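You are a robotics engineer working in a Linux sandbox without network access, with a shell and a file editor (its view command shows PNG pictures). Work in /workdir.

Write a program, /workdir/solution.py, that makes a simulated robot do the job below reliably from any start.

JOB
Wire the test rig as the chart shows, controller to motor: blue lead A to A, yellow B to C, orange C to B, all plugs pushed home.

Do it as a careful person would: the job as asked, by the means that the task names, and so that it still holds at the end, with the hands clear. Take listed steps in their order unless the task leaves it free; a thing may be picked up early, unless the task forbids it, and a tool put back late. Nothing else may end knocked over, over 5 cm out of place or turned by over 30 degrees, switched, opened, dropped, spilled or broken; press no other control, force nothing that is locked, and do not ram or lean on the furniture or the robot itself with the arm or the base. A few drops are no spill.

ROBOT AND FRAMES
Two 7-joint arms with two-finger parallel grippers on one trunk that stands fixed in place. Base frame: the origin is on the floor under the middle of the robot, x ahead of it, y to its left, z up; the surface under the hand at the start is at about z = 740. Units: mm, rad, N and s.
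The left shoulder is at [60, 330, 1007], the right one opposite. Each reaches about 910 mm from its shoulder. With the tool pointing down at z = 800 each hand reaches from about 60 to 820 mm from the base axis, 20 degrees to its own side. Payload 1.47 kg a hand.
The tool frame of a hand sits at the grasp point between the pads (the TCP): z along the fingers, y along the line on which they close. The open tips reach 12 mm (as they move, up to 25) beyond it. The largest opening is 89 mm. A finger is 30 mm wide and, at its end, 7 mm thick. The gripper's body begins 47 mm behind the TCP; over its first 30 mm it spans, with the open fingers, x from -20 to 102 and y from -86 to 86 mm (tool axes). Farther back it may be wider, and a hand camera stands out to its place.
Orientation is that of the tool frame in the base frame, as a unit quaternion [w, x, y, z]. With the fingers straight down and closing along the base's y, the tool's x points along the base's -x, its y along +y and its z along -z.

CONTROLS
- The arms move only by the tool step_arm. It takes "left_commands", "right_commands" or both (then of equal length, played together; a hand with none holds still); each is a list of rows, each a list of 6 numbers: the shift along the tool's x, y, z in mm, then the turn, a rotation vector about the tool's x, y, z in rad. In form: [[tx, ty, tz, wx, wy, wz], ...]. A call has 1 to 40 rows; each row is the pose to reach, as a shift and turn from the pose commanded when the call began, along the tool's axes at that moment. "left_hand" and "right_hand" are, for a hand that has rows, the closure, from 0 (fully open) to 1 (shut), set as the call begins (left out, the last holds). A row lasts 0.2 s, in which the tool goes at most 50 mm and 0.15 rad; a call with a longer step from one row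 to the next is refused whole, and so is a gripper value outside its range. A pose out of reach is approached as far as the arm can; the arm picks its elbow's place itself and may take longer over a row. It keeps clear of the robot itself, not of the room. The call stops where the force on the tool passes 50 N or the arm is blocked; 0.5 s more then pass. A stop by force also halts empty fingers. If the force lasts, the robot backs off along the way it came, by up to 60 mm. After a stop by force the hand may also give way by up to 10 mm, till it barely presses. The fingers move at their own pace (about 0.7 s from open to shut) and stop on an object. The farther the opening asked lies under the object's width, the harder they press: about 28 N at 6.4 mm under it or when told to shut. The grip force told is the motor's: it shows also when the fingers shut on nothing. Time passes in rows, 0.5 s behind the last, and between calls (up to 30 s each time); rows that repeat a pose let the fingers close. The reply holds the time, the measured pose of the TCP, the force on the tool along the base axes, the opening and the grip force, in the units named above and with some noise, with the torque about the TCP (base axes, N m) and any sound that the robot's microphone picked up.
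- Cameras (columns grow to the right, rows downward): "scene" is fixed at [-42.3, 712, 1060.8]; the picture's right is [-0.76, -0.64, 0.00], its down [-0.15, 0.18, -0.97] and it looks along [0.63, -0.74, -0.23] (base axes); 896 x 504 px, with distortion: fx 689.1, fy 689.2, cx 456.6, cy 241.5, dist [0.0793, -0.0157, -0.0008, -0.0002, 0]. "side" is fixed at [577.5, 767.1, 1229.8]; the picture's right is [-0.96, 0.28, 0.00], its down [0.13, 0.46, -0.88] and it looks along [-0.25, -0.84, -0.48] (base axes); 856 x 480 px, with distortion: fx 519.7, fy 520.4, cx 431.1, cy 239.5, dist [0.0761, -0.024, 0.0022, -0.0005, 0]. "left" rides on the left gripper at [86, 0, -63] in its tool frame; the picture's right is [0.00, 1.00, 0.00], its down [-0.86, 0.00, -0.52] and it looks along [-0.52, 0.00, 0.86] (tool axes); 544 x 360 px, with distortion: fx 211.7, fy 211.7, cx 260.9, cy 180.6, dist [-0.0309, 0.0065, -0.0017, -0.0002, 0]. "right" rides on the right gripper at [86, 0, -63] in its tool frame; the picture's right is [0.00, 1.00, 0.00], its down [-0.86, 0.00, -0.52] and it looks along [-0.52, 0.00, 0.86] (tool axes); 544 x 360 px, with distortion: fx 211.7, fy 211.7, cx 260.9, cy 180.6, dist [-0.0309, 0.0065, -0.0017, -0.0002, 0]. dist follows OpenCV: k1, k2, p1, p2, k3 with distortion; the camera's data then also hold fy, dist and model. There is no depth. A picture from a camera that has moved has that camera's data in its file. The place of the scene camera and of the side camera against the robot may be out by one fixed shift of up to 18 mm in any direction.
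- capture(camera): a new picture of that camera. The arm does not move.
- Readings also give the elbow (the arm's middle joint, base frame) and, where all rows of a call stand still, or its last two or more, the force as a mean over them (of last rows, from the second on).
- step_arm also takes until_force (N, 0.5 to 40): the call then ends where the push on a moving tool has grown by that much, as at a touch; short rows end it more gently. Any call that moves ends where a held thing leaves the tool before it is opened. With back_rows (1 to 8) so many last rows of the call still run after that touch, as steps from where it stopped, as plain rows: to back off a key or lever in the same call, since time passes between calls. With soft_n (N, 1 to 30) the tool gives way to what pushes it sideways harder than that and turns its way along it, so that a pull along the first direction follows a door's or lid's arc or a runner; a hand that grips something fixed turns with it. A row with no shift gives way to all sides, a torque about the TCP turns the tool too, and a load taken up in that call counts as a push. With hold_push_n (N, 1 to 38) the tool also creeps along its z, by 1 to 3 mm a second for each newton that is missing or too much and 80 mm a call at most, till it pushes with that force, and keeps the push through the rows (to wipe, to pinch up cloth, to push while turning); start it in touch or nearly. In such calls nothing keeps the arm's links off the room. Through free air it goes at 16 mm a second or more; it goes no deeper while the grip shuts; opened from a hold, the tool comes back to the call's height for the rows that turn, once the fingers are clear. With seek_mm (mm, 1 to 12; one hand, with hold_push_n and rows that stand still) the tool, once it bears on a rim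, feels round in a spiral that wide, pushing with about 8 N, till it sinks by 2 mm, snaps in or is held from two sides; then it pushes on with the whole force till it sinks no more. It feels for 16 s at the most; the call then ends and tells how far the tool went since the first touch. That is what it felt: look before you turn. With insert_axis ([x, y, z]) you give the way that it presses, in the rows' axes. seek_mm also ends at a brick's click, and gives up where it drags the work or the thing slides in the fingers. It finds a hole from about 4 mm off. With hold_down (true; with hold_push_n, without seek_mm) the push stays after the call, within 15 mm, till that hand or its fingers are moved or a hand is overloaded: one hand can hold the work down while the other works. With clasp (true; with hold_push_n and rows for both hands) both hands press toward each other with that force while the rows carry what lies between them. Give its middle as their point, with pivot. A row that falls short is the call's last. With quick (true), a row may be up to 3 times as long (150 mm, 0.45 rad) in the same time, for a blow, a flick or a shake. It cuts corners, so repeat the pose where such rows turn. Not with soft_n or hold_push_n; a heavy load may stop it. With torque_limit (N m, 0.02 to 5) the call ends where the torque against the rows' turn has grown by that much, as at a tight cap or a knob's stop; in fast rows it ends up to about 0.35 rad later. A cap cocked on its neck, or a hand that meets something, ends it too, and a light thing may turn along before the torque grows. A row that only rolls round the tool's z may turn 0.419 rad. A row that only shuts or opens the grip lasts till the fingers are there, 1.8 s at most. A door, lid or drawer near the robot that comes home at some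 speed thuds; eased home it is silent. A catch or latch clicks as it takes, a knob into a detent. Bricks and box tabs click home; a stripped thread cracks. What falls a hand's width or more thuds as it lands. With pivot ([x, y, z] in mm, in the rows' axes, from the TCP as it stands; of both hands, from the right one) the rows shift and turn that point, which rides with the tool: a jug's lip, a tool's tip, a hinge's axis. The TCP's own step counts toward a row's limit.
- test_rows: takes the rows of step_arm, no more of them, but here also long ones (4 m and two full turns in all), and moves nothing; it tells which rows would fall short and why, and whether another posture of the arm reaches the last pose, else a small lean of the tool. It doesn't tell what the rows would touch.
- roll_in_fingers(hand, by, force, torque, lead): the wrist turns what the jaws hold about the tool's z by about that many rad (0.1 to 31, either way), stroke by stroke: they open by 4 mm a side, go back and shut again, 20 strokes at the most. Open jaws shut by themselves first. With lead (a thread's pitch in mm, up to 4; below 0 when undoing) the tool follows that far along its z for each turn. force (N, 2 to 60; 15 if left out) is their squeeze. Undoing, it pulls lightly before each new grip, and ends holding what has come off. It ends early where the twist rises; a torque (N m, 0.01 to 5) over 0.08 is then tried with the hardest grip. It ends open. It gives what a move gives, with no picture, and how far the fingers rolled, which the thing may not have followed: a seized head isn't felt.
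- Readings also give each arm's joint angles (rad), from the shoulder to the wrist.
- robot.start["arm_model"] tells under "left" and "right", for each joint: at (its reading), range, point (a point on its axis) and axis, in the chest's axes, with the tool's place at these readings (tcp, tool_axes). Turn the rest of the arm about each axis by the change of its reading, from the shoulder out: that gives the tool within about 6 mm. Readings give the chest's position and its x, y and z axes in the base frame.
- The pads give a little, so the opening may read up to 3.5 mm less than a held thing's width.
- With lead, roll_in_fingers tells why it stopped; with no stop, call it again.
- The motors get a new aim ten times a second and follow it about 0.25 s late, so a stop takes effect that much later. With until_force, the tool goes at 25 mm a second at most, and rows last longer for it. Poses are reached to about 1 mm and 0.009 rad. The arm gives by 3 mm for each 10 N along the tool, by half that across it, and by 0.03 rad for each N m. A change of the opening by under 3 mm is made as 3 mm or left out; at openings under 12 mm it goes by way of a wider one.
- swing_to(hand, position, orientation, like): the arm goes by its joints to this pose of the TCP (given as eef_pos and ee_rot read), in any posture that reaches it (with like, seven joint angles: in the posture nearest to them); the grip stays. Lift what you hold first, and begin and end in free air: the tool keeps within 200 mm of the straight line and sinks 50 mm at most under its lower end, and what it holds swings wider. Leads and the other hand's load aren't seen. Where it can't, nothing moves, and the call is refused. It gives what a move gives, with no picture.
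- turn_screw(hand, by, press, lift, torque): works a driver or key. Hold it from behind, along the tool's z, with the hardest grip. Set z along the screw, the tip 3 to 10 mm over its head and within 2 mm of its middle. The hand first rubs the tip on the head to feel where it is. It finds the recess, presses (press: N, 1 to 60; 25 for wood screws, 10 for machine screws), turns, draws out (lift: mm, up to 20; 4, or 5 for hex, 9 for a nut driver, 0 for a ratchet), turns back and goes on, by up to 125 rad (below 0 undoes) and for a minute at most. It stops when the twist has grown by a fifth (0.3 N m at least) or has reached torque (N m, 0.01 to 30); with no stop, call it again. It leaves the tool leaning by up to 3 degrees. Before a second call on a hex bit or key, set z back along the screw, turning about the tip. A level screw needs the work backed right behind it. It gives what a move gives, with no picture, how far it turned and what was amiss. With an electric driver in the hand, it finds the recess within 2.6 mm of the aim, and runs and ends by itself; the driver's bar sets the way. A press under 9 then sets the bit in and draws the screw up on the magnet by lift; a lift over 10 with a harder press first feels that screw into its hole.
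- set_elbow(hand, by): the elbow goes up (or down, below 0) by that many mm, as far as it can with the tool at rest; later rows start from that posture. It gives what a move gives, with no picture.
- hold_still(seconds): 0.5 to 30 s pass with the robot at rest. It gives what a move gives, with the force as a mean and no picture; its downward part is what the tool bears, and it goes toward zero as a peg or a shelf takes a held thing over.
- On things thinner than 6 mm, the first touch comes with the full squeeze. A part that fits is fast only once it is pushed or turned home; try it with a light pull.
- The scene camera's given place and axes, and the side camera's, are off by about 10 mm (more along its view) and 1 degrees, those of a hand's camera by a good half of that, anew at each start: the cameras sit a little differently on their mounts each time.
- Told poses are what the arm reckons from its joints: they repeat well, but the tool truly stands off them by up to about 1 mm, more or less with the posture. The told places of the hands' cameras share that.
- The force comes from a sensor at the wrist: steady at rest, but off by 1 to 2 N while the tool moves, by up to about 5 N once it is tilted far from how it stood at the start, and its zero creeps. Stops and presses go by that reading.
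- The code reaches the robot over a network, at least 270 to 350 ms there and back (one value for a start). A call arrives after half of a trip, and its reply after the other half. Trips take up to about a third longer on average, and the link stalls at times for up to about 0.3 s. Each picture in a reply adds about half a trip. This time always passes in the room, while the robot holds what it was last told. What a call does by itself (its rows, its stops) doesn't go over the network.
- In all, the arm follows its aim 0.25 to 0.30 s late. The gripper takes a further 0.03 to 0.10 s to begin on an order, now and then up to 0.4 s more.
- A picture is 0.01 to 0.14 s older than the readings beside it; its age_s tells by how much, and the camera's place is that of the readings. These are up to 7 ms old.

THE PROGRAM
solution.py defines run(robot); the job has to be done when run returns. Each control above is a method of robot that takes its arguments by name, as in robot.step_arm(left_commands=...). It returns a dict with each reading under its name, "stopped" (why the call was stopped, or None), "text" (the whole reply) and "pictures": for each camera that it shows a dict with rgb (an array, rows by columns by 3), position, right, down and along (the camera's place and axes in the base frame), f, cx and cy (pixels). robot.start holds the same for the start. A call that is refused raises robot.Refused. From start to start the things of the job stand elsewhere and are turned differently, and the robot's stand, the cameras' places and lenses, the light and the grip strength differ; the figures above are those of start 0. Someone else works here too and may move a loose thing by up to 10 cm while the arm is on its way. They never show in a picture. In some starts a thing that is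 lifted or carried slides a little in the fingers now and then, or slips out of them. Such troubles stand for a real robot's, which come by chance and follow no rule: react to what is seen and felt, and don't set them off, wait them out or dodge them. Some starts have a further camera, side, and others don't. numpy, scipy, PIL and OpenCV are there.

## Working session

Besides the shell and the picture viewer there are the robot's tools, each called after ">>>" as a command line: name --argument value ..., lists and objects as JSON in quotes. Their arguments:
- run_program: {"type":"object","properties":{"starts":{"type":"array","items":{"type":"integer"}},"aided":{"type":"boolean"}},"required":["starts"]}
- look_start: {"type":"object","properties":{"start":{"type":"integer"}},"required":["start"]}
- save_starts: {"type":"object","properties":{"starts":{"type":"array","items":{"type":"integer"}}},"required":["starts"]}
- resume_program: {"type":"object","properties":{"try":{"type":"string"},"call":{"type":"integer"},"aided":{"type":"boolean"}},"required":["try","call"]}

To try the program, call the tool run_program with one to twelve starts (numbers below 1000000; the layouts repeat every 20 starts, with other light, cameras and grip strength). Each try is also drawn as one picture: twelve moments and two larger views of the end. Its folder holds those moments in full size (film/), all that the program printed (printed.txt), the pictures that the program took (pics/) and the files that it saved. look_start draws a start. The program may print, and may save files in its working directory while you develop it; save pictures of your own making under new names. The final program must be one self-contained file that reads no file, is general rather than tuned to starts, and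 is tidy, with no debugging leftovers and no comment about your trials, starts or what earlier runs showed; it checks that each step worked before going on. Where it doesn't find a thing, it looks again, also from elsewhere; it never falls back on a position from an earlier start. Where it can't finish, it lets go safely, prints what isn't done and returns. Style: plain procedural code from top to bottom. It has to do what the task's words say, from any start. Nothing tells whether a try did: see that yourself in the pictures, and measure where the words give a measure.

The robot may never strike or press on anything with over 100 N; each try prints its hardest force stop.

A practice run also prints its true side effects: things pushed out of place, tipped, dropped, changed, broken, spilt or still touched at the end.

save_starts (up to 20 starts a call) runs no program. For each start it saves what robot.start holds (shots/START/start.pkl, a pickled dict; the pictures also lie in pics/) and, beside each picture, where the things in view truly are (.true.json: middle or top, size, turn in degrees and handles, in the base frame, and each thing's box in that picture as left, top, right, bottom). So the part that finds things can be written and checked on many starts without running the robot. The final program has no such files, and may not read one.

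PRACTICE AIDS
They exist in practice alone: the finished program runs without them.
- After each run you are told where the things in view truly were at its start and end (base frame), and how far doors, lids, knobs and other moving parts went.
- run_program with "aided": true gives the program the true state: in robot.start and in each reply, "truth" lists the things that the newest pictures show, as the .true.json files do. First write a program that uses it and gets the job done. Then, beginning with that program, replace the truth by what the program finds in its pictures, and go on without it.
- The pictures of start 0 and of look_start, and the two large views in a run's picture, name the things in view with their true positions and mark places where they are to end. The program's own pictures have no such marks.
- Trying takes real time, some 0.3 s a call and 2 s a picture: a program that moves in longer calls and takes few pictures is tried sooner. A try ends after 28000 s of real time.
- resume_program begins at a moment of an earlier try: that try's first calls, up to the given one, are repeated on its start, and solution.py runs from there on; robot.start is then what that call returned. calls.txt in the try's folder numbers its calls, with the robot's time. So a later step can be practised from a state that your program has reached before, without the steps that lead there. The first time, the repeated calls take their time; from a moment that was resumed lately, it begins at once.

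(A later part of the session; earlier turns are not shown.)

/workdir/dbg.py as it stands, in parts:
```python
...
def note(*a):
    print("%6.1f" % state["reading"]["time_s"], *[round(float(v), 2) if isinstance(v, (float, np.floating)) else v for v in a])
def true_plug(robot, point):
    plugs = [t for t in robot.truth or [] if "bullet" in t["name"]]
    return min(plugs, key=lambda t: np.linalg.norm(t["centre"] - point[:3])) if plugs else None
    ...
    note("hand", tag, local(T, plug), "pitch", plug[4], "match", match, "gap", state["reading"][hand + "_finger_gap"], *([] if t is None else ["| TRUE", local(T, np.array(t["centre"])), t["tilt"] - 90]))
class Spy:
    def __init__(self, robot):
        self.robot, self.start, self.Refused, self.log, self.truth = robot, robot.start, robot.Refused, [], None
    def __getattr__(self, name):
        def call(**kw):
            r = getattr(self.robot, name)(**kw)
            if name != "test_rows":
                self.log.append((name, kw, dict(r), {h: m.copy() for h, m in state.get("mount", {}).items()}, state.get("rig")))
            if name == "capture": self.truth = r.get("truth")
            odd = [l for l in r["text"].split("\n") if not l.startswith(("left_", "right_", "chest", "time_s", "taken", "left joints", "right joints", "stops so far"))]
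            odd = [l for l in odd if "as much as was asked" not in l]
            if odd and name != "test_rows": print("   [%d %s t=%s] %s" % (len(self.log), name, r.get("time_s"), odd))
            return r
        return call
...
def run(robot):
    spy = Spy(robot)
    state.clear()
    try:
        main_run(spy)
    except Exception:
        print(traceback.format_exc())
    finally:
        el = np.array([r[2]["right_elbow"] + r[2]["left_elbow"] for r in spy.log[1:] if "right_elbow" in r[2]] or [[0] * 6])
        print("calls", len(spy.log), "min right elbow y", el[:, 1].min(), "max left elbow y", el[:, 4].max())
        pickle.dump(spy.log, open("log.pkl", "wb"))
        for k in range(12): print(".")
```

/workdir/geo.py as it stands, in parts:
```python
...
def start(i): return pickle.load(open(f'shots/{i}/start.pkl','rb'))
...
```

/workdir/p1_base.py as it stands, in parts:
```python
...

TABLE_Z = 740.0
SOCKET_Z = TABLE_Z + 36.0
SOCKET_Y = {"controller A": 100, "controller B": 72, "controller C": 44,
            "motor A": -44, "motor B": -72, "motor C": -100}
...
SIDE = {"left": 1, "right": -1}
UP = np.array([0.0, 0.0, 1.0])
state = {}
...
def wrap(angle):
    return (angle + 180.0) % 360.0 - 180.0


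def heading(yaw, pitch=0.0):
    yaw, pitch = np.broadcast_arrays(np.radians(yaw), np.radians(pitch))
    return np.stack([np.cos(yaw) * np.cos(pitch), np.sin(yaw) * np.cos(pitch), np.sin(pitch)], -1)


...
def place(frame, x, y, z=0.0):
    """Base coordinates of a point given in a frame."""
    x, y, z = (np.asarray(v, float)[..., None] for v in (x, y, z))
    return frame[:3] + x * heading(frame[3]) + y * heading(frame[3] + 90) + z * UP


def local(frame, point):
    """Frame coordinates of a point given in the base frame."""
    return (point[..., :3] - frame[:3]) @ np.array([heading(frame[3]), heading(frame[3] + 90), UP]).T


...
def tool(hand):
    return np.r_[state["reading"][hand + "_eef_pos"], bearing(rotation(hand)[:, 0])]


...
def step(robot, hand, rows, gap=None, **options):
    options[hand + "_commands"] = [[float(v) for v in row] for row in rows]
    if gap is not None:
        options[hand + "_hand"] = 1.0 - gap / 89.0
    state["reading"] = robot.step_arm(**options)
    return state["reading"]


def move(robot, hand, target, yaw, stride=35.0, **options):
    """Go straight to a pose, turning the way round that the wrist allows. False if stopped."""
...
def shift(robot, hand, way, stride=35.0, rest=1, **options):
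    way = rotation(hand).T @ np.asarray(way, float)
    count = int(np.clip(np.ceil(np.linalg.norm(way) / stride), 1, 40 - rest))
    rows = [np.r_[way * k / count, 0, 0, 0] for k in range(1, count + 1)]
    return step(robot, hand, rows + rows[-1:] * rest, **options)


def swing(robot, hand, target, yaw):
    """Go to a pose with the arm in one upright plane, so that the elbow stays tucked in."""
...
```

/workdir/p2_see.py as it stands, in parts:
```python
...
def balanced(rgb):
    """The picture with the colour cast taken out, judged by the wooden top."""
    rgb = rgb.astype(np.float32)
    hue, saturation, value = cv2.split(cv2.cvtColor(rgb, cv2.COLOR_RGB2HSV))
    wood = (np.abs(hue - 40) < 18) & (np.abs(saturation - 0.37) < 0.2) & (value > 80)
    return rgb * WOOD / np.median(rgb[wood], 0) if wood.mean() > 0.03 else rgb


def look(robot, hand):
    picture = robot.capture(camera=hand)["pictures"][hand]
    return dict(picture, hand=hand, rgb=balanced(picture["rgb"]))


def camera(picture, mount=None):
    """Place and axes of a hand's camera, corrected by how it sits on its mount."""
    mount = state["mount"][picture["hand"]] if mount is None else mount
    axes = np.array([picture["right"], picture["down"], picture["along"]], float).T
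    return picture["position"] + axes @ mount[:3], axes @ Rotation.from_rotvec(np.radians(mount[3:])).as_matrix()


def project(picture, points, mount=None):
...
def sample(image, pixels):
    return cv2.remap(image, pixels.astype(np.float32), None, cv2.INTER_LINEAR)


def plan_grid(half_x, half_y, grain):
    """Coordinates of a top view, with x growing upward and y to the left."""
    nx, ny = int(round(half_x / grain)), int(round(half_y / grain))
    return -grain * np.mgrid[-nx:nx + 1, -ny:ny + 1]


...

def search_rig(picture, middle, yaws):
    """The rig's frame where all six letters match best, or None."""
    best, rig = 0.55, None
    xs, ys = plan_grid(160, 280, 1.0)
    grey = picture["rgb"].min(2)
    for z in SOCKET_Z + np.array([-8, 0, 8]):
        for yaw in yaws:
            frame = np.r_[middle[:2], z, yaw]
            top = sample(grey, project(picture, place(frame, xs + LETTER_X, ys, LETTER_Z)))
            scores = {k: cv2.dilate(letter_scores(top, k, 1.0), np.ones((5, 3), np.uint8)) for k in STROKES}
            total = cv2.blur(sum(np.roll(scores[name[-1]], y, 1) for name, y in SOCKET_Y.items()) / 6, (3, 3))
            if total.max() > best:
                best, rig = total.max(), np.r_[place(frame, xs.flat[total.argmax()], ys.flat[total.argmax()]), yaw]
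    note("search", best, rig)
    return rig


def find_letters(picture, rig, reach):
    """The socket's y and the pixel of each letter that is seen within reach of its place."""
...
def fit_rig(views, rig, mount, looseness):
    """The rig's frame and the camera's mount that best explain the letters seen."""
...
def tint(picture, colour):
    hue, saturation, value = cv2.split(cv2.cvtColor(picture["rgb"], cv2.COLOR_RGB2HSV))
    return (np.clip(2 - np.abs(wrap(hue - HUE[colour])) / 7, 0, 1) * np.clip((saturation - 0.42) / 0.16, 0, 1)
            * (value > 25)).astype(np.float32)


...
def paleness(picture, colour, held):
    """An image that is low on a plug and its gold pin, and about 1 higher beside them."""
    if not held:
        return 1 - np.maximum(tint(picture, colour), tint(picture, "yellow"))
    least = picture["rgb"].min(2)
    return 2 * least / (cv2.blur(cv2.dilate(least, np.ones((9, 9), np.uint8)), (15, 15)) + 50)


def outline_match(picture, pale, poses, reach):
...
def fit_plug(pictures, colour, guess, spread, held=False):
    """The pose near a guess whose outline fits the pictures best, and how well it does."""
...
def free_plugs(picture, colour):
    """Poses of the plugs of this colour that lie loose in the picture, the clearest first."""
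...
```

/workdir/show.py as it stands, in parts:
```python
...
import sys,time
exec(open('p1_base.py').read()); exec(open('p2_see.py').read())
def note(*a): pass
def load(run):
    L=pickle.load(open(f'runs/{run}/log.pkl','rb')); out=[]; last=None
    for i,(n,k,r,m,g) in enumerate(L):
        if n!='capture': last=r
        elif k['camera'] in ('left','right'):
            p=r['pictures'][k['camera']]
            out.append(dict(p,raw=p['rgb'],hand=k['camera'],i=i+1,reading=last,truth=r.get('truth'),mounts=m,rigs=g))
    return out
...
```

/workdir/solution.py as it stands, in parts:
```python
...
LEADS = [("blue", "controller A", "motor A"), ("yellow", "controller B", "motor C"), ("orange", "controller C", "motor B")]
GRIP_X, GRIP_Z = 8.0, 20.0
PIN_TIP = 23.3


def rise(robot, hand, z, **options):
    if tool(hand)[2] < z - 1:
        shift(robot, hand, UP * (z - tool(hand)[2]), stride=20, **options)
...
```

View /workdir/v/a.png

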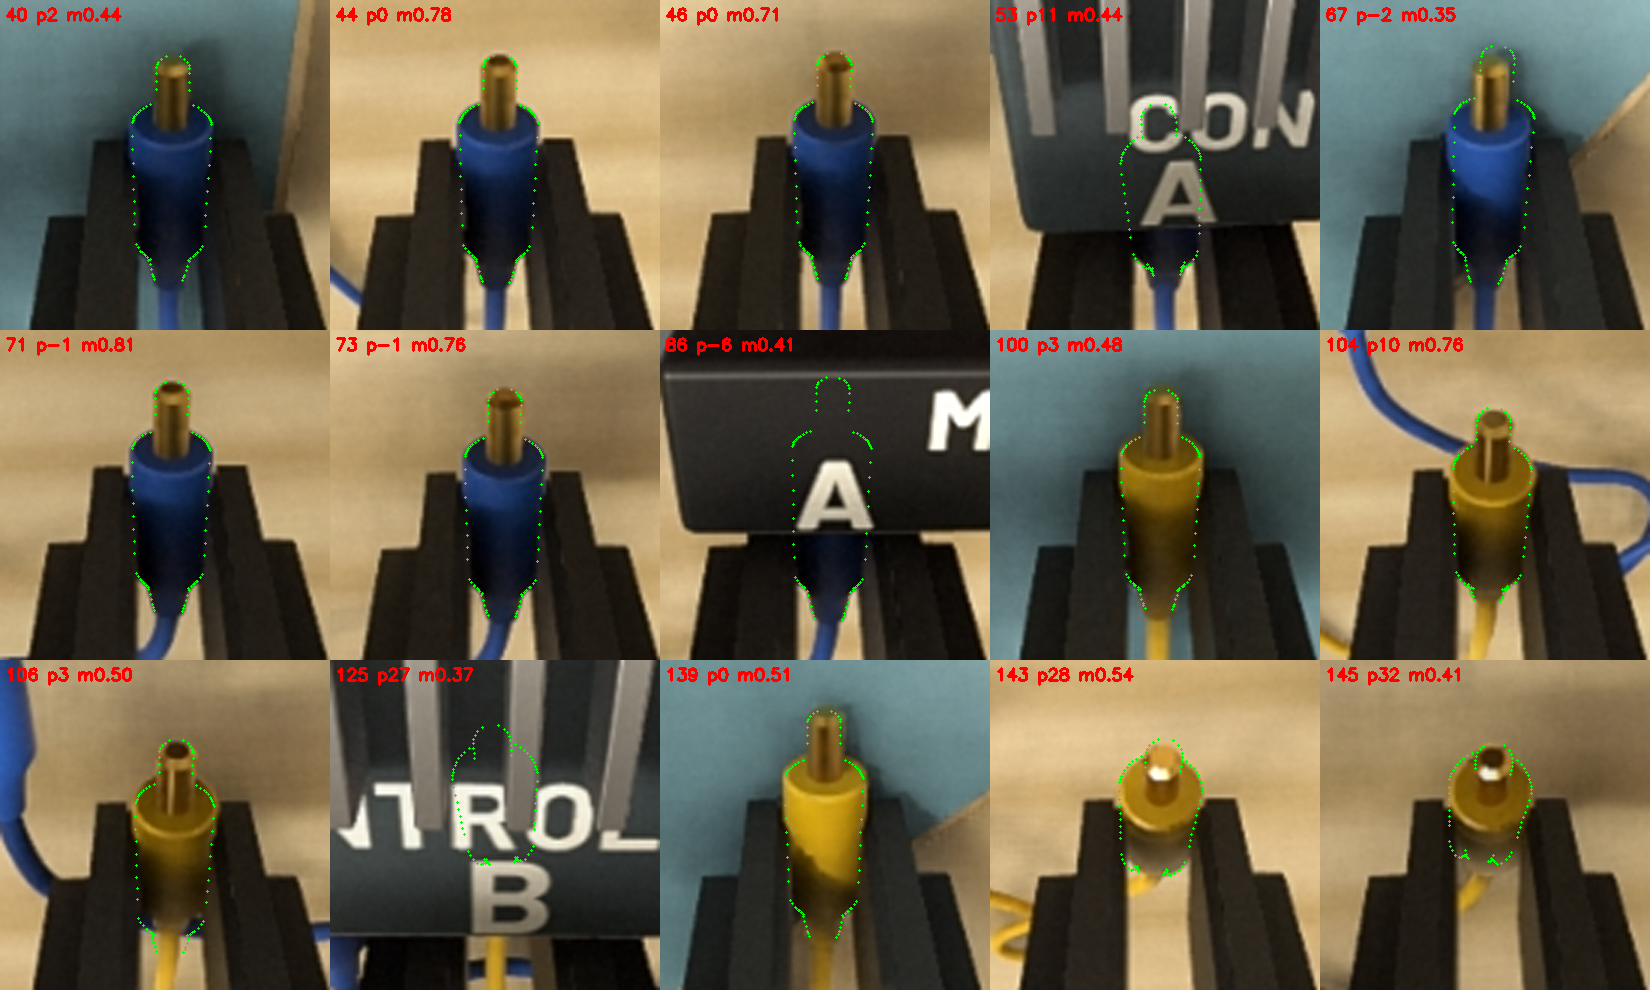

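```bash
cd /workdir && python - <<'E'
import pickle
L=pickle.load(open('runs/006_start0/log.pkl','rb'))
print([ (r.get('heard'),r.get('stopped')) for n,k,r,m,g in L if r.get('heard')]); print(L[47][2].keys())
s=open('p1_base.py').read()
s=s.replace('''    state["reading"] = robot.step_arm(**options)
''','''    state["reading"] = robot.step_arm(**options)
    state["snapped"] |= "snap" in str(state["reading"].get("heard"))
''')
open('p1_base.py','w').write(s)
s=open('p2_see.py').read()
s=s.replace('''    least = picture["rgb"].min(2)
    return 2 * least /''','''    least = picture["rgb"].min(2)
    for other in {"blue", "orange"} - {colour}:
        least = np.maximum(least, 80 * tint(picture, other))
    return 2 * least /''')
s+='''

def held_plug(picture, colour, hand, reach=None):
    """Where the pin's tip is in the frame of the hand, the plug's pitch, and how well it was seen."""
    x, spread = (GRIP_X, [3, 1, 1.2, 2, 10]) if reach is None else (reach - PIN_TIP, [0.4, 1, 3, 2, 10])
    pose, match = fit_plug([picture], colour, np.r_[place(hand, x, 0, -GRIP_Z), hand[3]], spread, held=True)
    check_hand(picture["hand"], hand, pose, match)
    return local(hand, pose[:3] + PIN_TIP * heading(pose[3], pose[4])), pose[4], match


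def seat_gap(picture, colour, name):
    """How far a plug of this colour stands out from home in a socket; None if there is none."""
    rig, y = state["rig"], SOCKET_Y[name]
    barrel = place(rig, *np.mgrid[-24:-10, y - 3:y + 4])
    if sample(tint(picture, colour), project(picture, barrel)).mean() < 0.6:
        return None
    pose, match = fit_plug([picture], colour, np.r_[place(rig, HOME_X - 2, y), rig[3]], [3, 1, 0.7, 2, 2])
    note("seat", name, local(rig, pose) - [HOME_X, y, 0], "match", match)
    return HOME_X - local(rig, pose)[0]


def clear_spot(picture, y):
    """The place in front of the rig, near y, where no lead or board lies under the fingers."""
    xs, ys = plan_grid(130, 200, 2.0)
    hue, saturation, _ = cv2.split(cv2.cvtColor(picture["rgb"], cv2.COLOR_RGB2HSV))
    taken = np.max([tint(picture, colour) for colour in HUE] + [(np.abs(hue - 195) < 20) & (saturation > 0.3)], 0)
    inside = np.ones_like(taken)
    clutter = 0
    for z in (TABLE_Z - SOCKET_Z + 3, -10):
        pixels = project(picture, place(state["rig"], xs, ys, z))
        clutter += cv2.blur(sample(taken, pixels) + 1 - sample(inside, pixels), (27, 23))
    cost = np.where((xs < -45) & (xs > -100) & (np.abs(ys) < 160), np.hypot(xs + 45, ys - y) + 1500 * clutter, np.inf)
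    note("spot", xs.flat[cost.argmin()], ys.flat[cost.argmin()], clutter.flat[cost.argmin()])
    return place(state["rig"], xs.flat[cost.argmin()], ys.flat[cost.argmin()], TABLE_Z + 6 - SOCKET_Z)


'''
open('p2_see.py','w').write(s)
s=open('p1_base.py').read()
s=s.replace('''HUE = {''','''PIN_TIP = 23.3
HOME_X = -13.0
GRIP_X, GRIP_Z = 6.5, 20.0
REACH = 700.0
HUE = {''')
s=s.replace('''TABLE_Z = 740.0
''','''LEADS = {"blue": ("controller A", "motor A"), "yellow": ("controller B", "motor C"),
         "orange": ("controller C", "motor B")}
TABLE_Z = 740.0
''')
open('p1_base.py','w').write(s)
s=open('dbg.py').read()
a=s.index('def true_plug'); b=s.index('class Spy')
s=s[:a]+'''def true_plug(point):
    plugs = [t for t in SPY[0].truth or [] if "bullet" in t["name"]]
    return min(plugs, key=lambda t: np.linalg.norm(t["centre"] - point[:3])) if plugs else None
def check_table(colour, plug, match):
    t = true_plug(plug)
    note("table", colour, "at", local(state["rig"], plug), "yaw", wrap(plug[3] - state["rig"][3]), "pitch", plug[4], "match", match, *([] if t is None else ["| TRUE off", local(plug, np.array(t["centre"])), wrap(t["yaw"] + 90 - plug[3]), t["tilt"] - 90]))
def check_hand(hand, T, plug, match):
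    t = true_plug(plug)
    note("hand", hand, local(T, plug), "pitch", plug[4], "match", match, "gap", state["reading"][hand + "_finger_gap"], *([] if t is None else ["| TRUE", local(T, np.array(t["centre"])), t["tilt"] - 90]))
SPY = [None]
'''+s[b:]
s=s.replace("    state.clear()\n","    state.clear()\n    SPY[0] = spy\n").replace('for k in range(12): print(".")','for k in range(40): print("." * 40)')
open('dbg.py','w').write(s)
E
cat > p3_act.py <<'E'
# Steps of the job

def span(hand, point):
    return np.linalg.norm(point[:2] - [60.0, 330.0 * SIDE[hand]])


def holding(hand):
    return 10.0 < state["reading"][hand + "_finger_gap"] < 15.0


def rise(robot, hand, z):
    if tool(hand)[2] < z - 1:
        shift(robot, hand, UP * (z - tool(hand)[2]), stride=20)


def travel(robot, hand, target, yaw, **options):
    rise(robot, hand, min(target[2], SOCKET_Z + 70))
    return move(robot, hand, target, yaw, **options)


def park(robot, hand):
    travel(robot, hand, np.array([340.0, 370.0 * SIDE[hand], TABLE_Z + 200]), 0.0, gap=29)


def switch_to(robot, hand):
    """Only one hand at a time works at the rig."""
    if state["hand"] not in (hand, None):
        park(robot, state["hand"])
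    state["hand"] = hand


def calibrate(robot, hand):
    """Look at the rig's letters from several poses, to place both the rig and the hand's camera."""
    switch_to(robot, hand)
    side, views, error = SIDE[hand], [], np.inf
    for x, y, z, turn in ((0, 0, 130, 0), (-10, 0, 110, -50), (-10, 0, 110, 100), (-85, 30, 110, 0),
                          (-30, -70, 70, 0), (-30, 70, 70, 0)):
        rig = state["rig"]
        travel(robot, hand, place(rig, x, y * side, z), rig[3] + turn * side, gap=89)
        picture = look(robot, hand)
        letters = find_letters(picture, rig, 9) if views else []
        if len(letters) < 3:
            rig, views = search_rig(picture, rig), []
            if rig is None:
                return False
            letters = find_letters(picture, rig, 6)
        views.append((picture, letters))
        state["rig"], state["mount"][hand], error = fit_rig(views, rig, np.zeros(6), 1.0)
    note("cal", hand, [len(v[1]) for v in views], state["rig"], state["mount"][hand], error)
    return len(views) > 4 and error < 1


def track_rig(picture, reach=9):
    """Bring the rig's frame up to date from a picture. False if the rig is not where it was."""
    letters = find_letters(picture, state["rig"], reach)
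    if len(letters) < 3:
        note("rig lost", len(letters))
        return False
    rig, _, error = fit_rig([(picture, letters)], state["rig"], state["mount"][picture["hand"]], 1e-4)
    if np.linalg.norm(rig - state["rig"]) > 1 or error > 0.3:
        note("rig", len(letters), local(state["rig"], rig), rig[3] - state["rig"][3], error)
    if error < 1:
        state["rig"] = rig
    return error < 1


def find_rig_again(robot, hand):
    for x, y in ((-40, 0), (20, 0), (-40, 80), (-40, -80), (-110, 0)):
        travel(robot, hand, place(state["rig"], x, y, 140), state["rig"][3])
        picture = look(robot, hand)
        rig = search_rig(picture, state["rig"])
        if rig is not None:
            state["rig"] = rig
            if track_rig(picture):
                return True
    return False


def find_plug(robot, colour, hint):
    """Look for the lead's loose plugs, first near the hint, and give the one nearest to the rig."""
    rig = state["rig"]
    views = [(30, 300, 130), (30, -300, 130), (-70, 0, 130), (-70, 190, 130), (-70, -190, 130),
             (-170, 0, 200), (80, 290, 300), (80, -290, 300)]
    for x, y, z in ([] if hint is None else [(hint[0] - 20, hint[1], 130)]) + views:
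        target = place(rig, x, y, z)
        hand = state["hand"] if abs(y) < 150 and span(state["hand"], target) < REACH else min(SIDE, key=lambda h: span(h, target))
        switch_to(robot, hand)
        travel(robot, hand, target, rig[3], gap=29)
        found = free_plugs(look(robot, hand), colour)
        if found:
            clear = [pose for score, pose in found if score > found[0][0] - 0.25]
            return min(clear, key=lambda pose: abs(local(rig, pose)[1]))
    return None


def pick_up(robot, hand, colour, plug):
    """Take a loose plug by its barrel, with the pin toward the hand's camera."""
    for _ in range(4):
        travel(robot, hand, place(plug, -70, 0, 95), plug[3], gap=29)
        above = look(robot, hand)
        near = [pose for _, pose in free_plugs(above, colour)]
        if not near:
            return False
        aimed, plug = plug, min(near, key=lambda pose: np.linalg.norm(pose[:2] - plug[:2]))
        if np.linalg.norm(plug[:2] - aimed[:2]) > 20 or abs(wrap(plug[3] - aimed[3])) > 25:
            continue
        move(robot, hand, place(plug, -GRIP_X, 0, 62), plug[3])
        close = look(robot, hand)
        plug, match = fit_plug([above, close], colour, plug, [3, 2, 4, 3, 3])
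        check_table(colour, plug, match)
        if match > 0.45:
            break
    else:
        return False
    if move(robot, hand, place(plug, -GRIP_X, 0, GRIP_Z + 7), plug[3], until_force=6):
        shift(robot, hand, -UP * 16, stride=1.5, until_force=4)
    note("touch", local(plug, tool(hand)))
    if local(plug, tool(hand))[2] > GRIP_Z + 5:
        return False
    shift(robot, hand, UP * 0.8)
    shift(robot, hand, [0, 0, 0], rest=3, gap=0)
    return holding(hand)


def let_go(robot, hand, gap):
    shift(robot, hand, [0, 0, 0], rest=2, gap=gap)
    rise(robot, hand, SOCKET_Z + 70)


def lay_down(robot, hand):
    """Put the held plug on a clear part of the table in front of the rig."""
    rig = state["rig"]
    x, y, _ = local(rig, tool(hand))
    move(robot, hand, place(rig, min(x, -60), y, local(rig, tool(hand))[2]), rig[3], stride=20)
    rise(robot, hand, SOCKET_Z + 60)
    spot = clear_spot(look(robot, hand), y) - GRIP_X * heading(rig[3])
    if holding(hand):
        move(robot, hand, np.r_[spot[:2], SOCKET_Z + 60], rig[3], stride=20)
        move(robot, hand, spot + UP * (GRIP_Z + 25), rig[3], stride=15)
        shift(robot, hand, -UP * 28, stride=2, until_force=5)
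        note("laid", tool(hand)[2] - spot[2])
    let_go(robot, hand, 26)


def carry(robot, hand, name):
    """Bring the held plug in front of its socket, and give a picture of both; None if that fails."""
    rise(robot, hand, SOCKET_Z + 60)
    for _ in range(3):
        rig, y = state["rig"], SOCKET_Y[name]
        aside = local(rig, tool(hand))[1]
        stops = [place(rig, -60, np.sign(aside) * 160, 60)] * int(abs(aside) > 170) + [place(rig, -60, y, 60)]
        for stop in stops:
            if not holding(hand) or span(hand, stop) > REACH:
                return None
            move(robot, hand, stop, rig[3], stride=20)
        if holding(hand) and track_rig(look(robot, hand)):
            move(robot, hand, place(state["rig"], -54, y, GRIP_Z), state["rig"][3], stride=20)
            picture = look(robot, hand)
            return picture if track_rig(picture) and holding(hand) else None
        if not holding(hand) or not find_rig_again(robot, hand):
            return None
    return None


def pin_depth(hand, tip):
    return local(state["rig"], place(tool(hand), *tip))[0]


def start_pin(robot, hand, colour, name, picture):
    """Set the pin into the socket's mouth. Gives the tip's place in the hand, or None if it is not in."""
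    rig, y, seen_from = state["rig"], SOCKET_Y[name], tool(hand)
    tip, pitch, _ = held_plug(picture, colour, seen_from)
    if pitch > 11 or pitch < -11:
        return None
    # A touch on the bare face above the socket tells how far the pin truly reaches.
    move(robot, hand, place(rig, -7 - tip[0], y - tip[1], 13 - tip[2]), rig[3], until_force=8)
    if not shift(robot, hand, heading(rig[3]) * 16, stride=1, until_force=3.5)["stopped"] or not holding(hand):
        return None
    reach = -local(rig, tool(hand))[0]
    note("reach", reach - tip[0])
    shift(robot, hand, heading(rig[3]) * -5)
    tip, pitch, _ = held_plug(picture, colour, seen_from, reach)
    if abs(pitch) > 8:
        return None
    move(robot, hand, place(rig, -4 - tip[0], y - tip[1], -tip[2]), rig[3])
    shift(robot, hand, heading(rig[3]) * 13, stride=1, until_force=5)
    note("probe", local(rig, place(tool(hand), *tip)) - [0, y, 0])
    if pin_depth(hand, tip) < 3 and holding(hand):
        step(robot, hand, [[0] * 6] * 3, hold_push_n=9, seek_mm=5, insert_axis=[1, 0, 0])
        note("SEEK", local(rig, place(tool(hand), *tip)) - [0, y, 0])
    return tip if pin_depth(hand, tip) > 3 and holding(hand) else None


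def push_home(robot, hand, tip):
    """Push a little harder at a time till the plug snaps in, then take the push off."""
    inward = heading(state["rig"][3])
    rest = inward @ state["reading"][hand + "_ft_force"]
    log = []
    for _ in range(16):
        push = -inward @ state["reading"][hand + "_ft_force"]
        log.append("%.1f:%.0f" % (pin_depth(hand, tip), push))
        if state["snapped"] or push > 40 or pin_depth(hand, tip) > 15 or not holding(hand):
            break
        shift(robot, hand, inward * (3.0 if push < 7 else 1.3), rest=2)
    note("PUSH", " ".join(log), state["snapped"], state["reading"][hand + "_ft_force"])
    shift(robot, hand, -inward * 0.35 * max(push, 0))


def inspect(robot, hand, colour, name):
    """Look down on a socket, and give how far its plug stands out from home; None if it is empty."""
    for _ in range(2):
        travel(robot, hand, place(state["rig"], -72, SOCKET_Y[name], 70), state["rig"][3], gap=29)
        picture = look(robot, hand)
        if track_rig(picture, 14):
            return seat_gap(picture, colour, name)
        find_rig_again(robot, hand)
    return None


def secure(robot, hand, colour, name):
    """See that a plug is home in the socket, and push it again if it only hangs there."""
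    for _ in range(4):
        gap = inspect(robot, hand, colour, name)
        if gap is None or gap < (2.5 if state["snapped"] else 1.2):
            return gap is not None
        rig = state["rig"]
        move(robot, hand, place(rig, HOME_X - gap - GRIP_X, SOCKET_Y[name], 55), rig[3], gap=20)
        state["snapped"] = False
        if move(robot, hand, place(rig, HOME_X - gap - GRIP_X, SOCKET_Y[name], GRIP_Z - 2), rig[3], until_force=6):
            shift(robot, hand, [0, 0, 0], rest=3, gap=0)
            push_home(robot, hand, [GRIP_X + PIN_TIP, 0, 0])
        let_go(robot, hand, 20)
    return False


def wire_lead(robot, colour):
    """Plug in the lead's loose ends, the socket on the lead's own side first."""
    hint = None
    for _ in range(16):
        open_ends = [name for name in LEADS[colour] if name not in state["wired"]]
        plug = find_plug(robot, colour, hint) if open_ends else None
        if plug is None:
            return
        hint = local(state["rig"], plug)
        name = min(open_ends, key=lambda end: abs(SOCKET_Y[end] - hint[1]))
        socket = place(state["rig"], -20, SOCKET_Y[name])
        hand = min(SIDE, key=lambda h: max(span(h, plug), span(h, socket)) - 60 * (h == state["hand"]))
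        switch_to(robot, hand)
        note("==", colour, name, hand)
        if not pick_up(robot, hand, colour, plug):
            note("MISSED")
            let_go(robot, hand, 29)
            continue
        state["snapped"] = False
        picture = carry(robot, hand, name)
        tip = None if picture is None else start_pin(robot, hand, colour, name, picture)
        if tip is not None:
            push_home(robot, hand, tip)
        hint = local(state["rig"], tool(hand))
        if tip is None and holding(hand):
            note("REGRASP")
            lay_down(robot, hand)
            hint = local(state["rig"], tool(hand))
            continue
        if tip is None:
            note("DROPPED")
        let_go(robot, hand, 20)
        if picture is not None and secure(robot, hand, colour, name):
            state["wired"][name] = colour
            hint = (-70, np.sign(SOCKET_Y[name]) * 190)


def run(robot):
    state.update(reading=robot.start, mount={hand: np.zeros(6) for hand in SIDE}, wired={}, hand=None, snapped=False)
    for hand in SIDE:
        picture = robot.start["pictures"][hand]
        state["rig"] = search_rig(dict(picture, hand=hand, rgb=balanced(picture["rgb"])), np.array([520.0, 0.0, 0.0, 0.0]))
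        if state["rig"] is not None:
            break
    for hand in SIDE:
        swing(robot, hand, [360, 350 * SIDE[hand], 980], 0)
    for hand in ("right", "left"):
        assert any(calibrate(robot, hand) for _ in range(3))
    for colour in LEADS:
        wire_lead(robot, colour)
    switch_to(robot, None)
    note("RESULT", state["wired"])
E
python - <<'E'
s=open('/workdir/p2_see.py').read()
s=s.replace("def search_rig(picture, middle, yaws):","def search_rig(picture, middle):").replace("for yaw in yaws:\n            frame","for yaw in middle[3] + np.arange(-40, 41, 4):\n            frame")
open('/workdir/p2_see.py','w').write(s)
E
cat > mk.sh <<'E'
cd /workdir; cat p1_base.py p2_see.py p3_act.py dbg.py > solution.py; python -c "import solution"
E
sh mk.sh
```

```text
[('snap', None), ('snap', None)]
dict_keys(['stopped', 'text', 'time_s', 'left_eef_pos', 'left_ee_rot', 'left_ft_force', 'left_mean force', 'left_torque', 'left_finger_gap', 'left_finger_force', 'left_joint angles', 'left_elbow', 'right_eef_pos', 'right_ee_rot', 'right_ft_force', 'right_mean force', 'right_torque', 'right_finger_gap', 'right_finger_force', 'right_joint angles', 'right_elbow', "left joints allow a turn about the tool's z of", 'the left tool went since the first touch', 'chest position', 'chest axes', 'truth', 'pictures'])
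```

>>> run_program --starts '[0,10,2]' --aided true

```text
start 0: the program ran to its end; ended at 2220 s after 1358 calls; force stops 0; side effects: ph yellow lead is still touched; picture: runs/007_start0/film.png
truly, at the start (base frame, mm): blue phase lead middle [432.0, 241.0, 750.0]; blue bullet plug middle [524.0, 264.0, 753.0], turned -90.0 degrees; blue bullet plug middle [524.0, 220.0, 753.0], turned -89.0 degrees; yellow phase lead middle [431.0, 331.0, 750.0]; yellow bullet plug middle [523.0, 354.0, 753.0], turned -90.0 degrees; yellow bullet plug middle [523.0, 310.0, 753.0], turned -89.0 degrees; orange phase lead middle [416.0, -358.0, 750.0]; orange bullet plug middle [503.0, -322.0, 753.0], turned -81.0 degrees; orange bullet plug middle [510.0, -366.0, 753.0], turned -81.0 degrees; first lead board middle [456.0, 286.0, 743.0], turned -89.0 degrees; motor test rig middle [521.0, -3.0, 774.0], turned -94.0 degrees; second lead board middle [440.0, -355.0, 743.0], turned -81.0 degrees; wiring chart middle [711.0, 4.0, 873.0], turned -87.0 degrees
truly, at the end (base frame, mm): blue phase lead middle [206.0, 4.0, 699.0]; blue bullet plug middle [234.0, 5.0, 569.0], turned -62.0 degrees; blue bullet plug middle [287.0, 33.0, 773.0], turned -67.0 degrees; yellow phase lead middle [204.0, 20.0, 735.0]; yellow bullet plug middle [220.0, 136.0, 748.0], turned -33.0 degrees; yellow bullet plug middle [305.0, 10.0, 776.0], turned -67.0 degrees; orange phase lead middle [270.0, -142.0, 758.0]; orange bullet plug middle [364.0, -121.0, 776.0], turned -67.0 degrees; orange bullet plug middle [287.0, -50.0, 750.0], turned -28.0 degrees; motor test rig middle [394.0, -29.0, 774.0], turned -66.0 degrees; second lead board middle [440.0, -355.0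, 743.0], turned -81.0 degrees; first lead board middle [456.0, 286.0, 743.0], turned -89.0 degrees
7
2161.7 REGRASP
2165.6 spot -46.0 40.0 0.02
2173.4 laid 20.38
2179.0 free orange [(1.73, array([-55.,  24., -24.]))]
2179.0 == orange controller C right
2182.4 free orange [(1.71, array([-56.,  24., -24.]))]
2185.5 table orange at [-55.46  24.35 -24.29] yaw 31.21 pitch 0.75 match 0.66 | TRUE off [ 0.36  1.43 -1.03] 6.83 -17
2192.1 touch [-6.35  0.05 13.57]
2201.6 hand right [  5.87  -1.02 -18.26] pitch -14.21 match 0.58 gap 12.7 | TRUE [  6.96   0.6  -15.5 ] -17
2201.6 REGRASP
2205.5 spot -46.0 40.0 0.02
2213.2 laid 20.51
   [1358 step_arm t=2220.1] ['the right forearm leant on something, up to 33 N', 'stopped in row 8 (right hand): the arm was blocked (forearm on something outside); the commanded pose is now the measured one']
2220.1 RESULT {'controller B': 'yellow', 'motor B': 'orange'}
calls 1358 min right elbow y -553.0 max left elbow y 391.0
........................................
........................................
........................................
........................................
........................................
........................................
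........................................
........................................
........................................
........................................
........................................
........................................
........................................
........................................
........................................
........................................
........................................
........................................
........................................
........................................
........................................
........................................
........................................
........................................
........................................
........................................
........................................
........................................
........................................
........................................
........................................
........................................
........................................
........................................
........................................
........................................
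........................................
........................................
........................................
........................................

start 10: the program ran to its end; ended at 1990 s after 1382 calls; force stops 0; side effects: none; picture: runs/007_start10/film.png
truly, at the start (base frame, mm): blue phase lead middle [559.0, 216.0, 750.0]; blue bullet plug middle [631.0, 277.0, 753.0], turned -64.0 degrees; blue bullet plug middle [651.0, 238.0, 753.0], turned -63.0 degrees; yellow phase lead middle [519.0, 297.0, 750.0]; yellow bullet plug middle [591.0, 358.0, 753.0], turned -64.0 degrees; yellow bullet plug middle [611.0, 318.0, 753.0], turned -63.0 degrees; orange phase lead middle [544.0, -425.0, 750.0]; orange bullet plug middle [608.0, -355.0, 753.0], turned -56.0 degrees; orange bullet plug middle [633.0, -391.0, 753.0], turned -55.0 degrees; first lead board middle [561.0, 267.0, 743.0], turned -63.0 degrees; motor test rig middle [621.0, -54.0, 774.0], turned -89.0 degrees; second lead board middle [565.0, -411.0, 743.0], turned -56.0 degrees
truly, at the end (base frame, mm): blue phase lead middle [373.0, 55.0, 751.0]; blue bullet plug middle [462.0, 100.0, 746.0], turned -75.0 degrees; blue bullet plug middle [461.0, 49.0, 775.0], turned -77.0 degrees; yellow phase lead middle [369.0, 42.0, 756.0]; yellow bullet plug middle [447.0, 111.0, 747.0], turned -64.0 degrees; yellow bullet plug middle [464.0, 22.0, 775.0], turned -78.0 degrees; orange phase lead middle [411.0, -80.0, 760.0]; orange bullet plug middle [500.0, -118.0, 775.0], turned -79.0 degrees; orange bullet plug middle [472.0, -6.0, 775.0], turned -77.0 degrees; second lead board middle [565.0, -411.0, 743.0], turned -56.0 degrees; first lead board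 middle [561.0, 267.0, 743.0], turned -63.0 degrees; motor test rig middle [547.0, -33.0, 774.0], turned -77.0 degrees
 [(1.57, array([-26.,  44., -24.]))]
1957.9 == orange controller C right
1960.7 free orange [(1.47, array([-24.,  45., -24.]))]
1963.7 table orange at [-24.16  43.53 -10.15] yaw 0.17 pitch 1.84 match 0.38 | TRUE off [7.61 0.95 9.23] -0.37 2
1967.3 free orange [(1.38, array([-15.,  42., -25.]))]
1970.2 table orange at [-24.22  43.31  -9.65] yaw -1.46 pitch 1.58 match 0.39 | TRUE off [7.63 1.38 8.73] 1.26 2
1973.9 free orange [(1.36, array([-14.,  45., -23.]))]
1976.8 table orange at [-14.81  44.48  -5.25] yaw 1.12 pitch -4.09 match 0.3 | TRUE off [-1.74  0.05  4.34] -1.32 2
1980.3 free orange [(1.39, array([-17.,  43., -24.]))]
1983.3 table orange at [-26.38  44.46 -11.98] yaw 1.68 pitch 1.35 match 0.39 | TRUE off [ 9.83 -0.25 11.07] -1.88 2
1983.3 MISSED
1990.3 RESULT {'motor B': 'orange'}
calls 1382 min right elbow y -349.0 max left elbow y 341.0
........................................
........................................
........................................
........................................
........................................
........................................
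........................................
........................................
........................................
........................................
........................................
........................................
........................................
........................................
........................................
........................................
........................................
........................................
........................................
........................................
........................................
........................................
........................................
........................................
........................................
........................................
........................................
........................................
........................................
........................................
........................................
........................................
........................................
........................................
........................................
........................................
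........................................
........................................
........................................
........................................

start 2: the program ran to its end; ended at 2088 s after 1361 calls; force stops 0; side effects: none; picture: runs/007_start2/film.png
truly, at the start (base frame, mm): blue phase lead middle [479.0, 233.0, 750.0]; blue bullet plug middle [549.0, 298.0, 753.0], turned -61.0 degrees; blue bullet plug middle [570.0, 259.0, 753.0], turned -60.0 degrees; yellow phase lead middle [435.0, 312.0, 750.0]; yellow bullet plug middle [504.0, 376.0, 753.0], turned -61.0 degrees; yellow bullet plug middle [526.0, 338.0, 753.0], turned -60.0 degrees; orange phase lead middle [488.0, -347.0, 750.0]; orange bullet plug middle [576.0, -313.0, 753.0], turned -82.0 degrees; orange bullet plug middle [583.0, -357.0, 753.0], turned -82.0 degrees; first lead board middle [478.0, 284.0, 743.0], turned -61.0 degrees; second lead board middle [513.0, -344.0, 743.0], turned -82.0 degrees; motor test rig middle [562.0, -30.0, 774.0], turned -94.0 degrees; wiring chart middle [778.0, -50.0, 873.0], turned -99.0 degrees
truly, at the end (base frame, mm): blue phase lead middle [307.0, 76.0, 751.0]; blue bullet plug middle [378.0, 132.0, 746.0], turned -70.0 degrees; blue bullet plug middle [406.0, 80.0, 776.0], turned -80.0 degrees; yellow phase lead middle [303.0, 52.0, 755.0]; yellow bullet plug middle [343.0, 146.0, 746.0], turned -38.0 degrees; yellow bullet plug middle [408.0, 53.0, 776.0], turned -83.0 degrees; orange phase lead middle [346.0, -44.0, 781.0]; orange bullet plug middle [435.0, -89.0, 776.0], turned -81.0 degrees; orange bullet plug middle [416.0, 25.0, 775.0], turned -163.0 degrees; first lead board middle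 [478.0, 285.0, 743.0], turned -61.0 degrees; second lead board middle [513.0, -344.0, 743.0], turned -82.0 degrees; motor test rig middle [488.0, -7.0, 774.0], turned -80.0 degrees
 15.4:20 False [-20.9, 1.9, 7.9]
1983.2 rig 5 [ 5.57 -0.12 -0.09] -1.48 0.09
1983.2 seat controller C [-2.54 -0.1   0.04] match 0.68
2013.0 PUSH 7.8:0 7.9:6 7.9:10 8.0:12 8.0:13 8.1:15 8.2:18 8.2:20 8.3:21 8.3:24 8.6:26 13.2:20 13.2:23 13.3:24 13.3:26 13.4:27 False [-19.3, 1.8, 7.6]
2019.5 rig 4 [ 9.68 -0.   -0.17] -2.4 0.1
2019.5 seat controller C [-1.79 -0.42  0.13] match 0.69
2046.4 PUSH 7.9:0 8.0:5 8.1:10 8.2:12 8.4:13 8.3:16 8.3:19 8.4:20 8.4:22 8.5:23 8.6:26 11.6:23 11.6:24 11.7:26 16.2:21 False [-22.2, 1.9, 7.8]
2052.8 rig 5 [6.02 0.48 0.17] -1.6 0.09
2052.8 seat controller C [-2.33 -0.19 -0.14] match 0.69
2079.6 PUSH 8.2:-0 8.3:5 8.4:11 8.4:12 8.5:13 8.5:15 8.6:18 8.7:20 8.7:22 8.6:23 8.6:27 12.3:22 12.3:24 12.3:26 15.8:21 False [-21.5, 2.2, 7.1]
2088.2 RESULT {'motor B': 'orange'}
calls 1361 min right elbow y -360.1 max left elbow y 354.0
........................................
........................................
........................................
........................................
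........................................
........................................
........................................
........................................
........................................
........................................
........................................
........................................
........................................
........................................
........................................
........................................
........................................
........................................
........................................
........................................
........................................
........................................
........................................
........................................
........................................
........................................
........................................
........................................
........................................
........................................
........................................
........................................
........................................
........................................
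........................................
........................................
........................................
........................................
........................................
........................................
```

```bash
cd /workdir; for s in 0 10 2; do echo "=== $s"; grep -v "^\.\.\." runs/007_start$s/printed.txt | grep -v " free \| search " | head -32 | cut -c1-210; done
```

```text
=== 0
  34.1 cal right [6, 6, 6, 6, 5, 5] [470.94  -1.29 775.99  -3.57] [ 1.   -2.53 -0.15 -0.68 -0.38  0.38] 0.15
  63.4 cal left [6, 6, 6, 6, 4, 5] [469.    -0.35 776.01  -3.49] [-3.66  2.79  7.08  0.03  0.38  0.39] 0.15
  66.8 == blue controller A left
  72.9 table blue at [ 40.29 222.97 -22.98] yaw 3.75 pitch 0.49 match 0.8 | TRUE off [ 1.2   0.24 -0.03] 0.74 0
  79.0 touch [-6.3  -0.52 18.97]
  90.5 hand left [  5.03  -0.84 -21.14] pitch -0.42 match 0.72 gap 12.0 | TRUE [  7.41   0.1  -20.4 ] 0
  95.9 reach 2.29
  97.2 hand left [  6.99  -0.7  -18.92] pitch 2.63 match 0.7 gap 12.0 | TRUE [  7.41   0.1  -20.4 ] 0
 101.4 probe [-0.14  0.09  0.09]
   [49 step_arm t=108.7] ['the left tool went since the first touch: [3.1, -0.5, -0.2]', 'stopped in row 3 (left hand): it sank and bears again, or is held from two sides; the commanded pose is now the measured
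 108.7 SEEK [ 5.81 -0.37  0.69]
 133.4 PUSH 5.8:-0 5.9:6 6.0:12 6.3:15 6.7:17 6.8:19 7.0:20 7.1:21 7.3:23 8.1:26 8.2:27 9.9:26 9.9:29 12.3:25 13.7:24 14.7:26 False [-24.6, 6.9, 7.7]
 140.1 rig 3 [ 3.61  1.27 -0.19] -1.45 0.09
 140.1 seat controller A [-5.32 -0.58 -0.84] match 0.61
 168.5 PUSH 4.9:-0 5.0:6 5.1:14 5.2:15 5.2:17 5.4:19 5.5:21 5.9:23 6.2:25 6.3:26 6.5:28 7.3:30 10.8:24 10.8:26 17.7:14 False [-13.6, 5.7, 1.0]
 175.2 rig 3 [ 4.25  1.01 -0.02] -1.7 0.07
 175.2 seat controller A [-5.02 -0.54 -0.72] match 0.6
 202.2 PUSH 5.2:0 5.2:5 5.4:13 5.4:15 5.5:16 5.6:18 5.6:21 7.5:19 9.6:18 9.6:19 11.2:18 13.4:16 13.4:20 16.2:17 False [-15.8, 7.4, 6.5]
 208.8 rig 3 [4.92 0.67 0.02] -2.13 0.09
 208.8 seat controller A [-4.94 -0.69 -0.79] match 0.6
 235.7 PUSH 4.9:-0 4.9:6 5.0:11 5.1:14 5.2:17 5.3:19 5.8:21 11.1:13 11.2:15 11.2:18 11.3:20 11.4:22 14.7:18 16.7:17 False [-15.7, 8.3, 6.1]
 242.4 rig 3 [5.49 1.59 0.01] -2.37 0.09
 242.4 seat controller A [-4.7  -0.73 -0.79] match 0.61
 262.9 PUSH 5.8:1 5.9:5 6.1:13 6.2:16 6.3:19 6.5:21 6.6:21 8.8:19 8.9:22 15.3:12 False [-10.7, 6.6, 4.2]
 270.4 == blue controller A left
 276.5 table blue at [-13.15 100.79 -21.49] yaw 1.27 pitch -1.0 match 0.37 | TRUE off [ 4.19  0.31 20.31] -1.17 3
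 283.6 table blue at [ -9.05 100.76 -17.1 ] yaw 0.56 pitch -0.1 match 0.37 | TRUE off [ 0.08  0.43 15.92] -0.46 3
 290.4 table blue at [ -9.95 100.6  -17.64] yaw -0.28 pitch 1.87 match 0.39 | TRUE off [ 0.98  0.6  16.46] 0.38 3
 297.3 table blue at [ -9.79 100.79 -17.17] yaw 0.21 pitch 2.75 match 0.39 | TRUE off [ 0.82  0.4  15.99] -0.1 3
 297.3 MISSED
 302.8 == blue controller A left
 308.8 table blue at [ -8.9  100.72 -15.41] yaw 0.34 pitch 0.64 match 0.37 | TRUE off [-0.07  0.48 14.23] -0.23 3
=== 10
  33.9 cal right [6, 6, 6, 6, 5, 5] [571.02 -56.54 775.99   1.34] [-1.84 -1.68 -4.42  0.15 -0.5  -0.49] 0.13
  62.1 cal left [6, 6, 6, 6, 5, 5] [569.87 -56.04 776.     1.37] [-3.78 -7.58  1.58 -0.29 -0.63  0.04] 0.14
  65.4 == blue controller A left
  70.9 table blue at [ 87.36 291.2  -22.58] yaw 24.63 pitch 3.4 match 0.8 | TRUE off [ 1.05  0.42 -0.42] 1.0 0
  76.6 touch [-7.12 -0.6  18.78]
  88.1 hand left [  6.8   -0.57 -21.14] pitch 0.59 match 0.71 gap 12.0 | TRUE [  8.01   0.24 -20.2 ] 0
  93.0 reach 2.15
  94.2 hand left [  8.72  -0.47 -19.38] pitch 2.33 match 0.7 gap 12.0 | TRUE [  8.01   0.24 -20.2 ] 0
  97.7 probe [1.47 0.19 0.8 ]
   [50 step_arm t=115.8] ['the left tool went since the first touch: [5.5, 1.3, 1.7]', 'stopped in row 3 (left hand): it sank and bears again, or is held from two sides; the commanded pose is now the measured o
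 115.8 SEEK [ 9.75 -0.11  2.8 ]
   [57 step_arm t=125.5] ['heard: snap']
 125.5 PUSH 9.8:0 9.9:7 9.9:13 10.0:15 11.6:15 12.1:16 12.1:17 13.3:18 True [-18.1, 4.6, 6.7]
 131.7 seat controller A [-3.9   0.86 -1.  ] match 0.47
 159.0 PUSH 6.9:-0 7.0:6 7.0:11 7.1:13 7.2:17 7.5:18 7.8:19 7.9:21 8.1:25 8.2:27 8.4:28 10.2:27 10.3:28 13.1:27 13.1:28 16.6:25 False [-25.4, 6.9, 8.4]
 165.2 rig 3 [3.19 0.6  0.09] -1.47 0.05
 165.2 seat controller A [-2.92 -0.31 -1.06] match 0.4
 185.4 PUSH 7.7:-0 7.8:6 7.9:11 8.0:13 8.2:17 8.2:19 9.9:18 11.9:17 11.9:19 13.7:17 15.8:17 False [-16.9, 6.6, 8.4]
 191.6 rig 3 [ 3.47  0.8  -0.02] -1.7 0.04
 191.6 seat controller A [-2.71 -0.53 -0.97] match 0.42
 211.9 PUSH 7.4:-0 7.5:6 7.7:13 7.8:15 7.9:17 8.1:19 9.4:18 11.4:17 13.1:18 13.1:19 15.6:18 False [-18.0, 8.2, 7.4]
 218.2 rig 3 [3.96 0.4  0.02] -1.51 0.05
 218.2 seat controller A [-2.74 -0.38 -0.94] match 0.43
 238.4 PUSH 8.0:-1 8.1:6 8.2:10 8.4:15 8.6:18 8.7:20 10.6:18 12.4:17 12.4:19 14.3:17 15.4:19 False [-18.3, 7.7, 9.2]
 244.6 == blue controller A left
 249.7 table blue at [ -7.72 100.28 -10.5 ] yaw 0.77 pitch 3.62 match 0.39 | TRUE off [0.46 0.75 9.42] -0.5 3
 255.7 table blue at [ -9.54 100.06 -12.96] yaw 0.66 pitch 2.81 match 0.43 | TRUE off [ 2.28  0.95 11.88] -0.39 3
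 261.8 table blue at [ -9.14 100.33 -13.6 ] yaw 1.2 pitch 2.4 match 0.4 | TRUE off [ 1.89  0.67 12.51] -0.93 3
 267.8 table blue at [ -9.67 100.17 -13.2 ] yaw 1.08 pitch 1.95 match 0.4 | TRUE off [ 2.43  0.82 12.12] -0.81 3
 267.8 MISSED
 272.7 == blue controller A left
 277.9 table blue at [ -7.67 100.21 -11.63] yaw 0.43 pitch 3.24 match 0.4 | TRUE off [ 0.42  0.83 10.54] -0.16 3
=== 2
  33.2 cal right [6, 6, 6, 6, 6, 5] [512.95 -26.82 776.    -4.03] [ 2.43  1.75 -7.64 -0.2  -0.13 -0.31] 0.16
  61.3 cal left [6, 6, 6, 6, 5, 5] [510.96 -28.6  775.99  -4.03] [-1.48 -4.1  -3.41 -0.57 -0.17  0.17] 0.17
  64.4 == blue controller A left
  70.3 table blue at [ 38.57 289.63 -23.31] yaw 33.16 pitch 3.12 match 0.84 | TRUE off [0.85 1.12 0.32] 0.87 0
  76.0 touch [-6.76 -0.82 19.72]
  87.5 hand left [  6.29  -0.46 -21.64] pitch 0.33 match 0.74 gap 12.1 | TRUE [  7.91   1.54 -20.3 ] 0
  92.7 reach 2.43
  94.0 hand left [  8.43  -0.48 -19.49] pitch 3.05 match 0.71 gap 12.1 | TRUE [  7.91   1.54 -20.3 ] 0
  97.8 probe [-0.06 -0.83 -1.37]
   [49 step_arm t=103.2] ['the left tool went since the first touch: [6.5, -0.2, 3.5]', 'stopped in row 3 (left hand): it sank and bears again, or is held from two sides; the commanded pose is now the measured 
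 103.2 SEEK [ 6.37 -0.41  2.33]
   [53 step_arm t=109.1] ['heard: snap']
 109.1 PUSH 6.4:1 6.5:7 7.3:11 7.9:14 11.2:10 True [-9.4, 3.0, 3.9]
 115.2 seat controller A [-3.77 -0.23 -0.86] match 0.48
 145.0 PUSH 6.2:0 6.3:8 6.4:9 6.6:11 6.6:14 6.7:17 6.8:18 6.9:20 7.0:23 7.1:23 7.4:26 7.8:30 8.0:30 8.5:31 12.6:27 12.7:30 False [-25.3, 8.4, 9.1]
 151.1 rig 3 [2.6  0.81 0.03] -1.29 0.06
 151.1 seat controller A [-3.02 -0.32 -0.98] match 0.43
 174.9 PUSH 7.3:-0 7.5:7 7.6:9 7.8:11 7.9:14 7.9:15 8.0:18 10.2:18 10.2:20 10.2:22 13.2:17 13.2:20 15.6:19 False [-18.1, 6.8, 8.0]
 181.3 rig 3 [ 3.78  0.81 -0.1 ] -1.68 0.02
 181.3 seat controller A [-2.47 -0.47 -0.93] match 0.48
 205.3 PUSH 7.7:0 7.8:5 8.1:12 8.1:14 8.2:17 8.2:19 8.2:22 10.4:20 12.4:19 12.4:21 14.9:19 14.9:20 18.3:17 False [-16.2, 7.2, 7.0]
 211.7 rig 3 [ 5.08  0.72 -0.01] -2.12 0.03
 211.7 seat controller A [-2.37 -0.72 -1.05] match 0.48
 235.7 PUSH 7.8:0 7.9:8 8.0:10 8.2:12 8.3:14 8.4:17 8.5:20 8.6:23 12.2:18 12.2:20 13.9:19 14.0:21 16.5:19 False [-18.1, 8.7, 8.2]
 242.0 == blue controller A left
 247.3 table blue at [ -7.72 100.22 -13.5 ] yaw 0.36 pitch 3.16 match 0.35 | TRUE off [ 0.57  2.45 12.51] -0.26 3
 253.8 table blue at [ -9.47 100.48 -15.79] yaw 0.28 pitch 2.67 match 0.41 | TRUE off [ 2.32  2.18 14.81] -0.18 3
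 260.2 table blue at [ -8.76 100.49 -14.44] yaw 0.11 pitch 3.04 match 0.39 | TRUE off [ 1.6   2.18 13.46] -0.01 3
 266.7 table blue at [ -9.26 100.64 -14.37] yaw 0.92 pitch 2.52 match 0.4 | TRUE off [ 2.13  2.   13.39] -0.82 3
 266.7 MISSED
 271.8 == blue controller A left
 277.1 table blue at [ -7.71 100.52 -12.67] yaw 0.25 pitch 4.06 match 0.39 | TRUE off [ 0.56  2.15 11.68] -0.15 3
```

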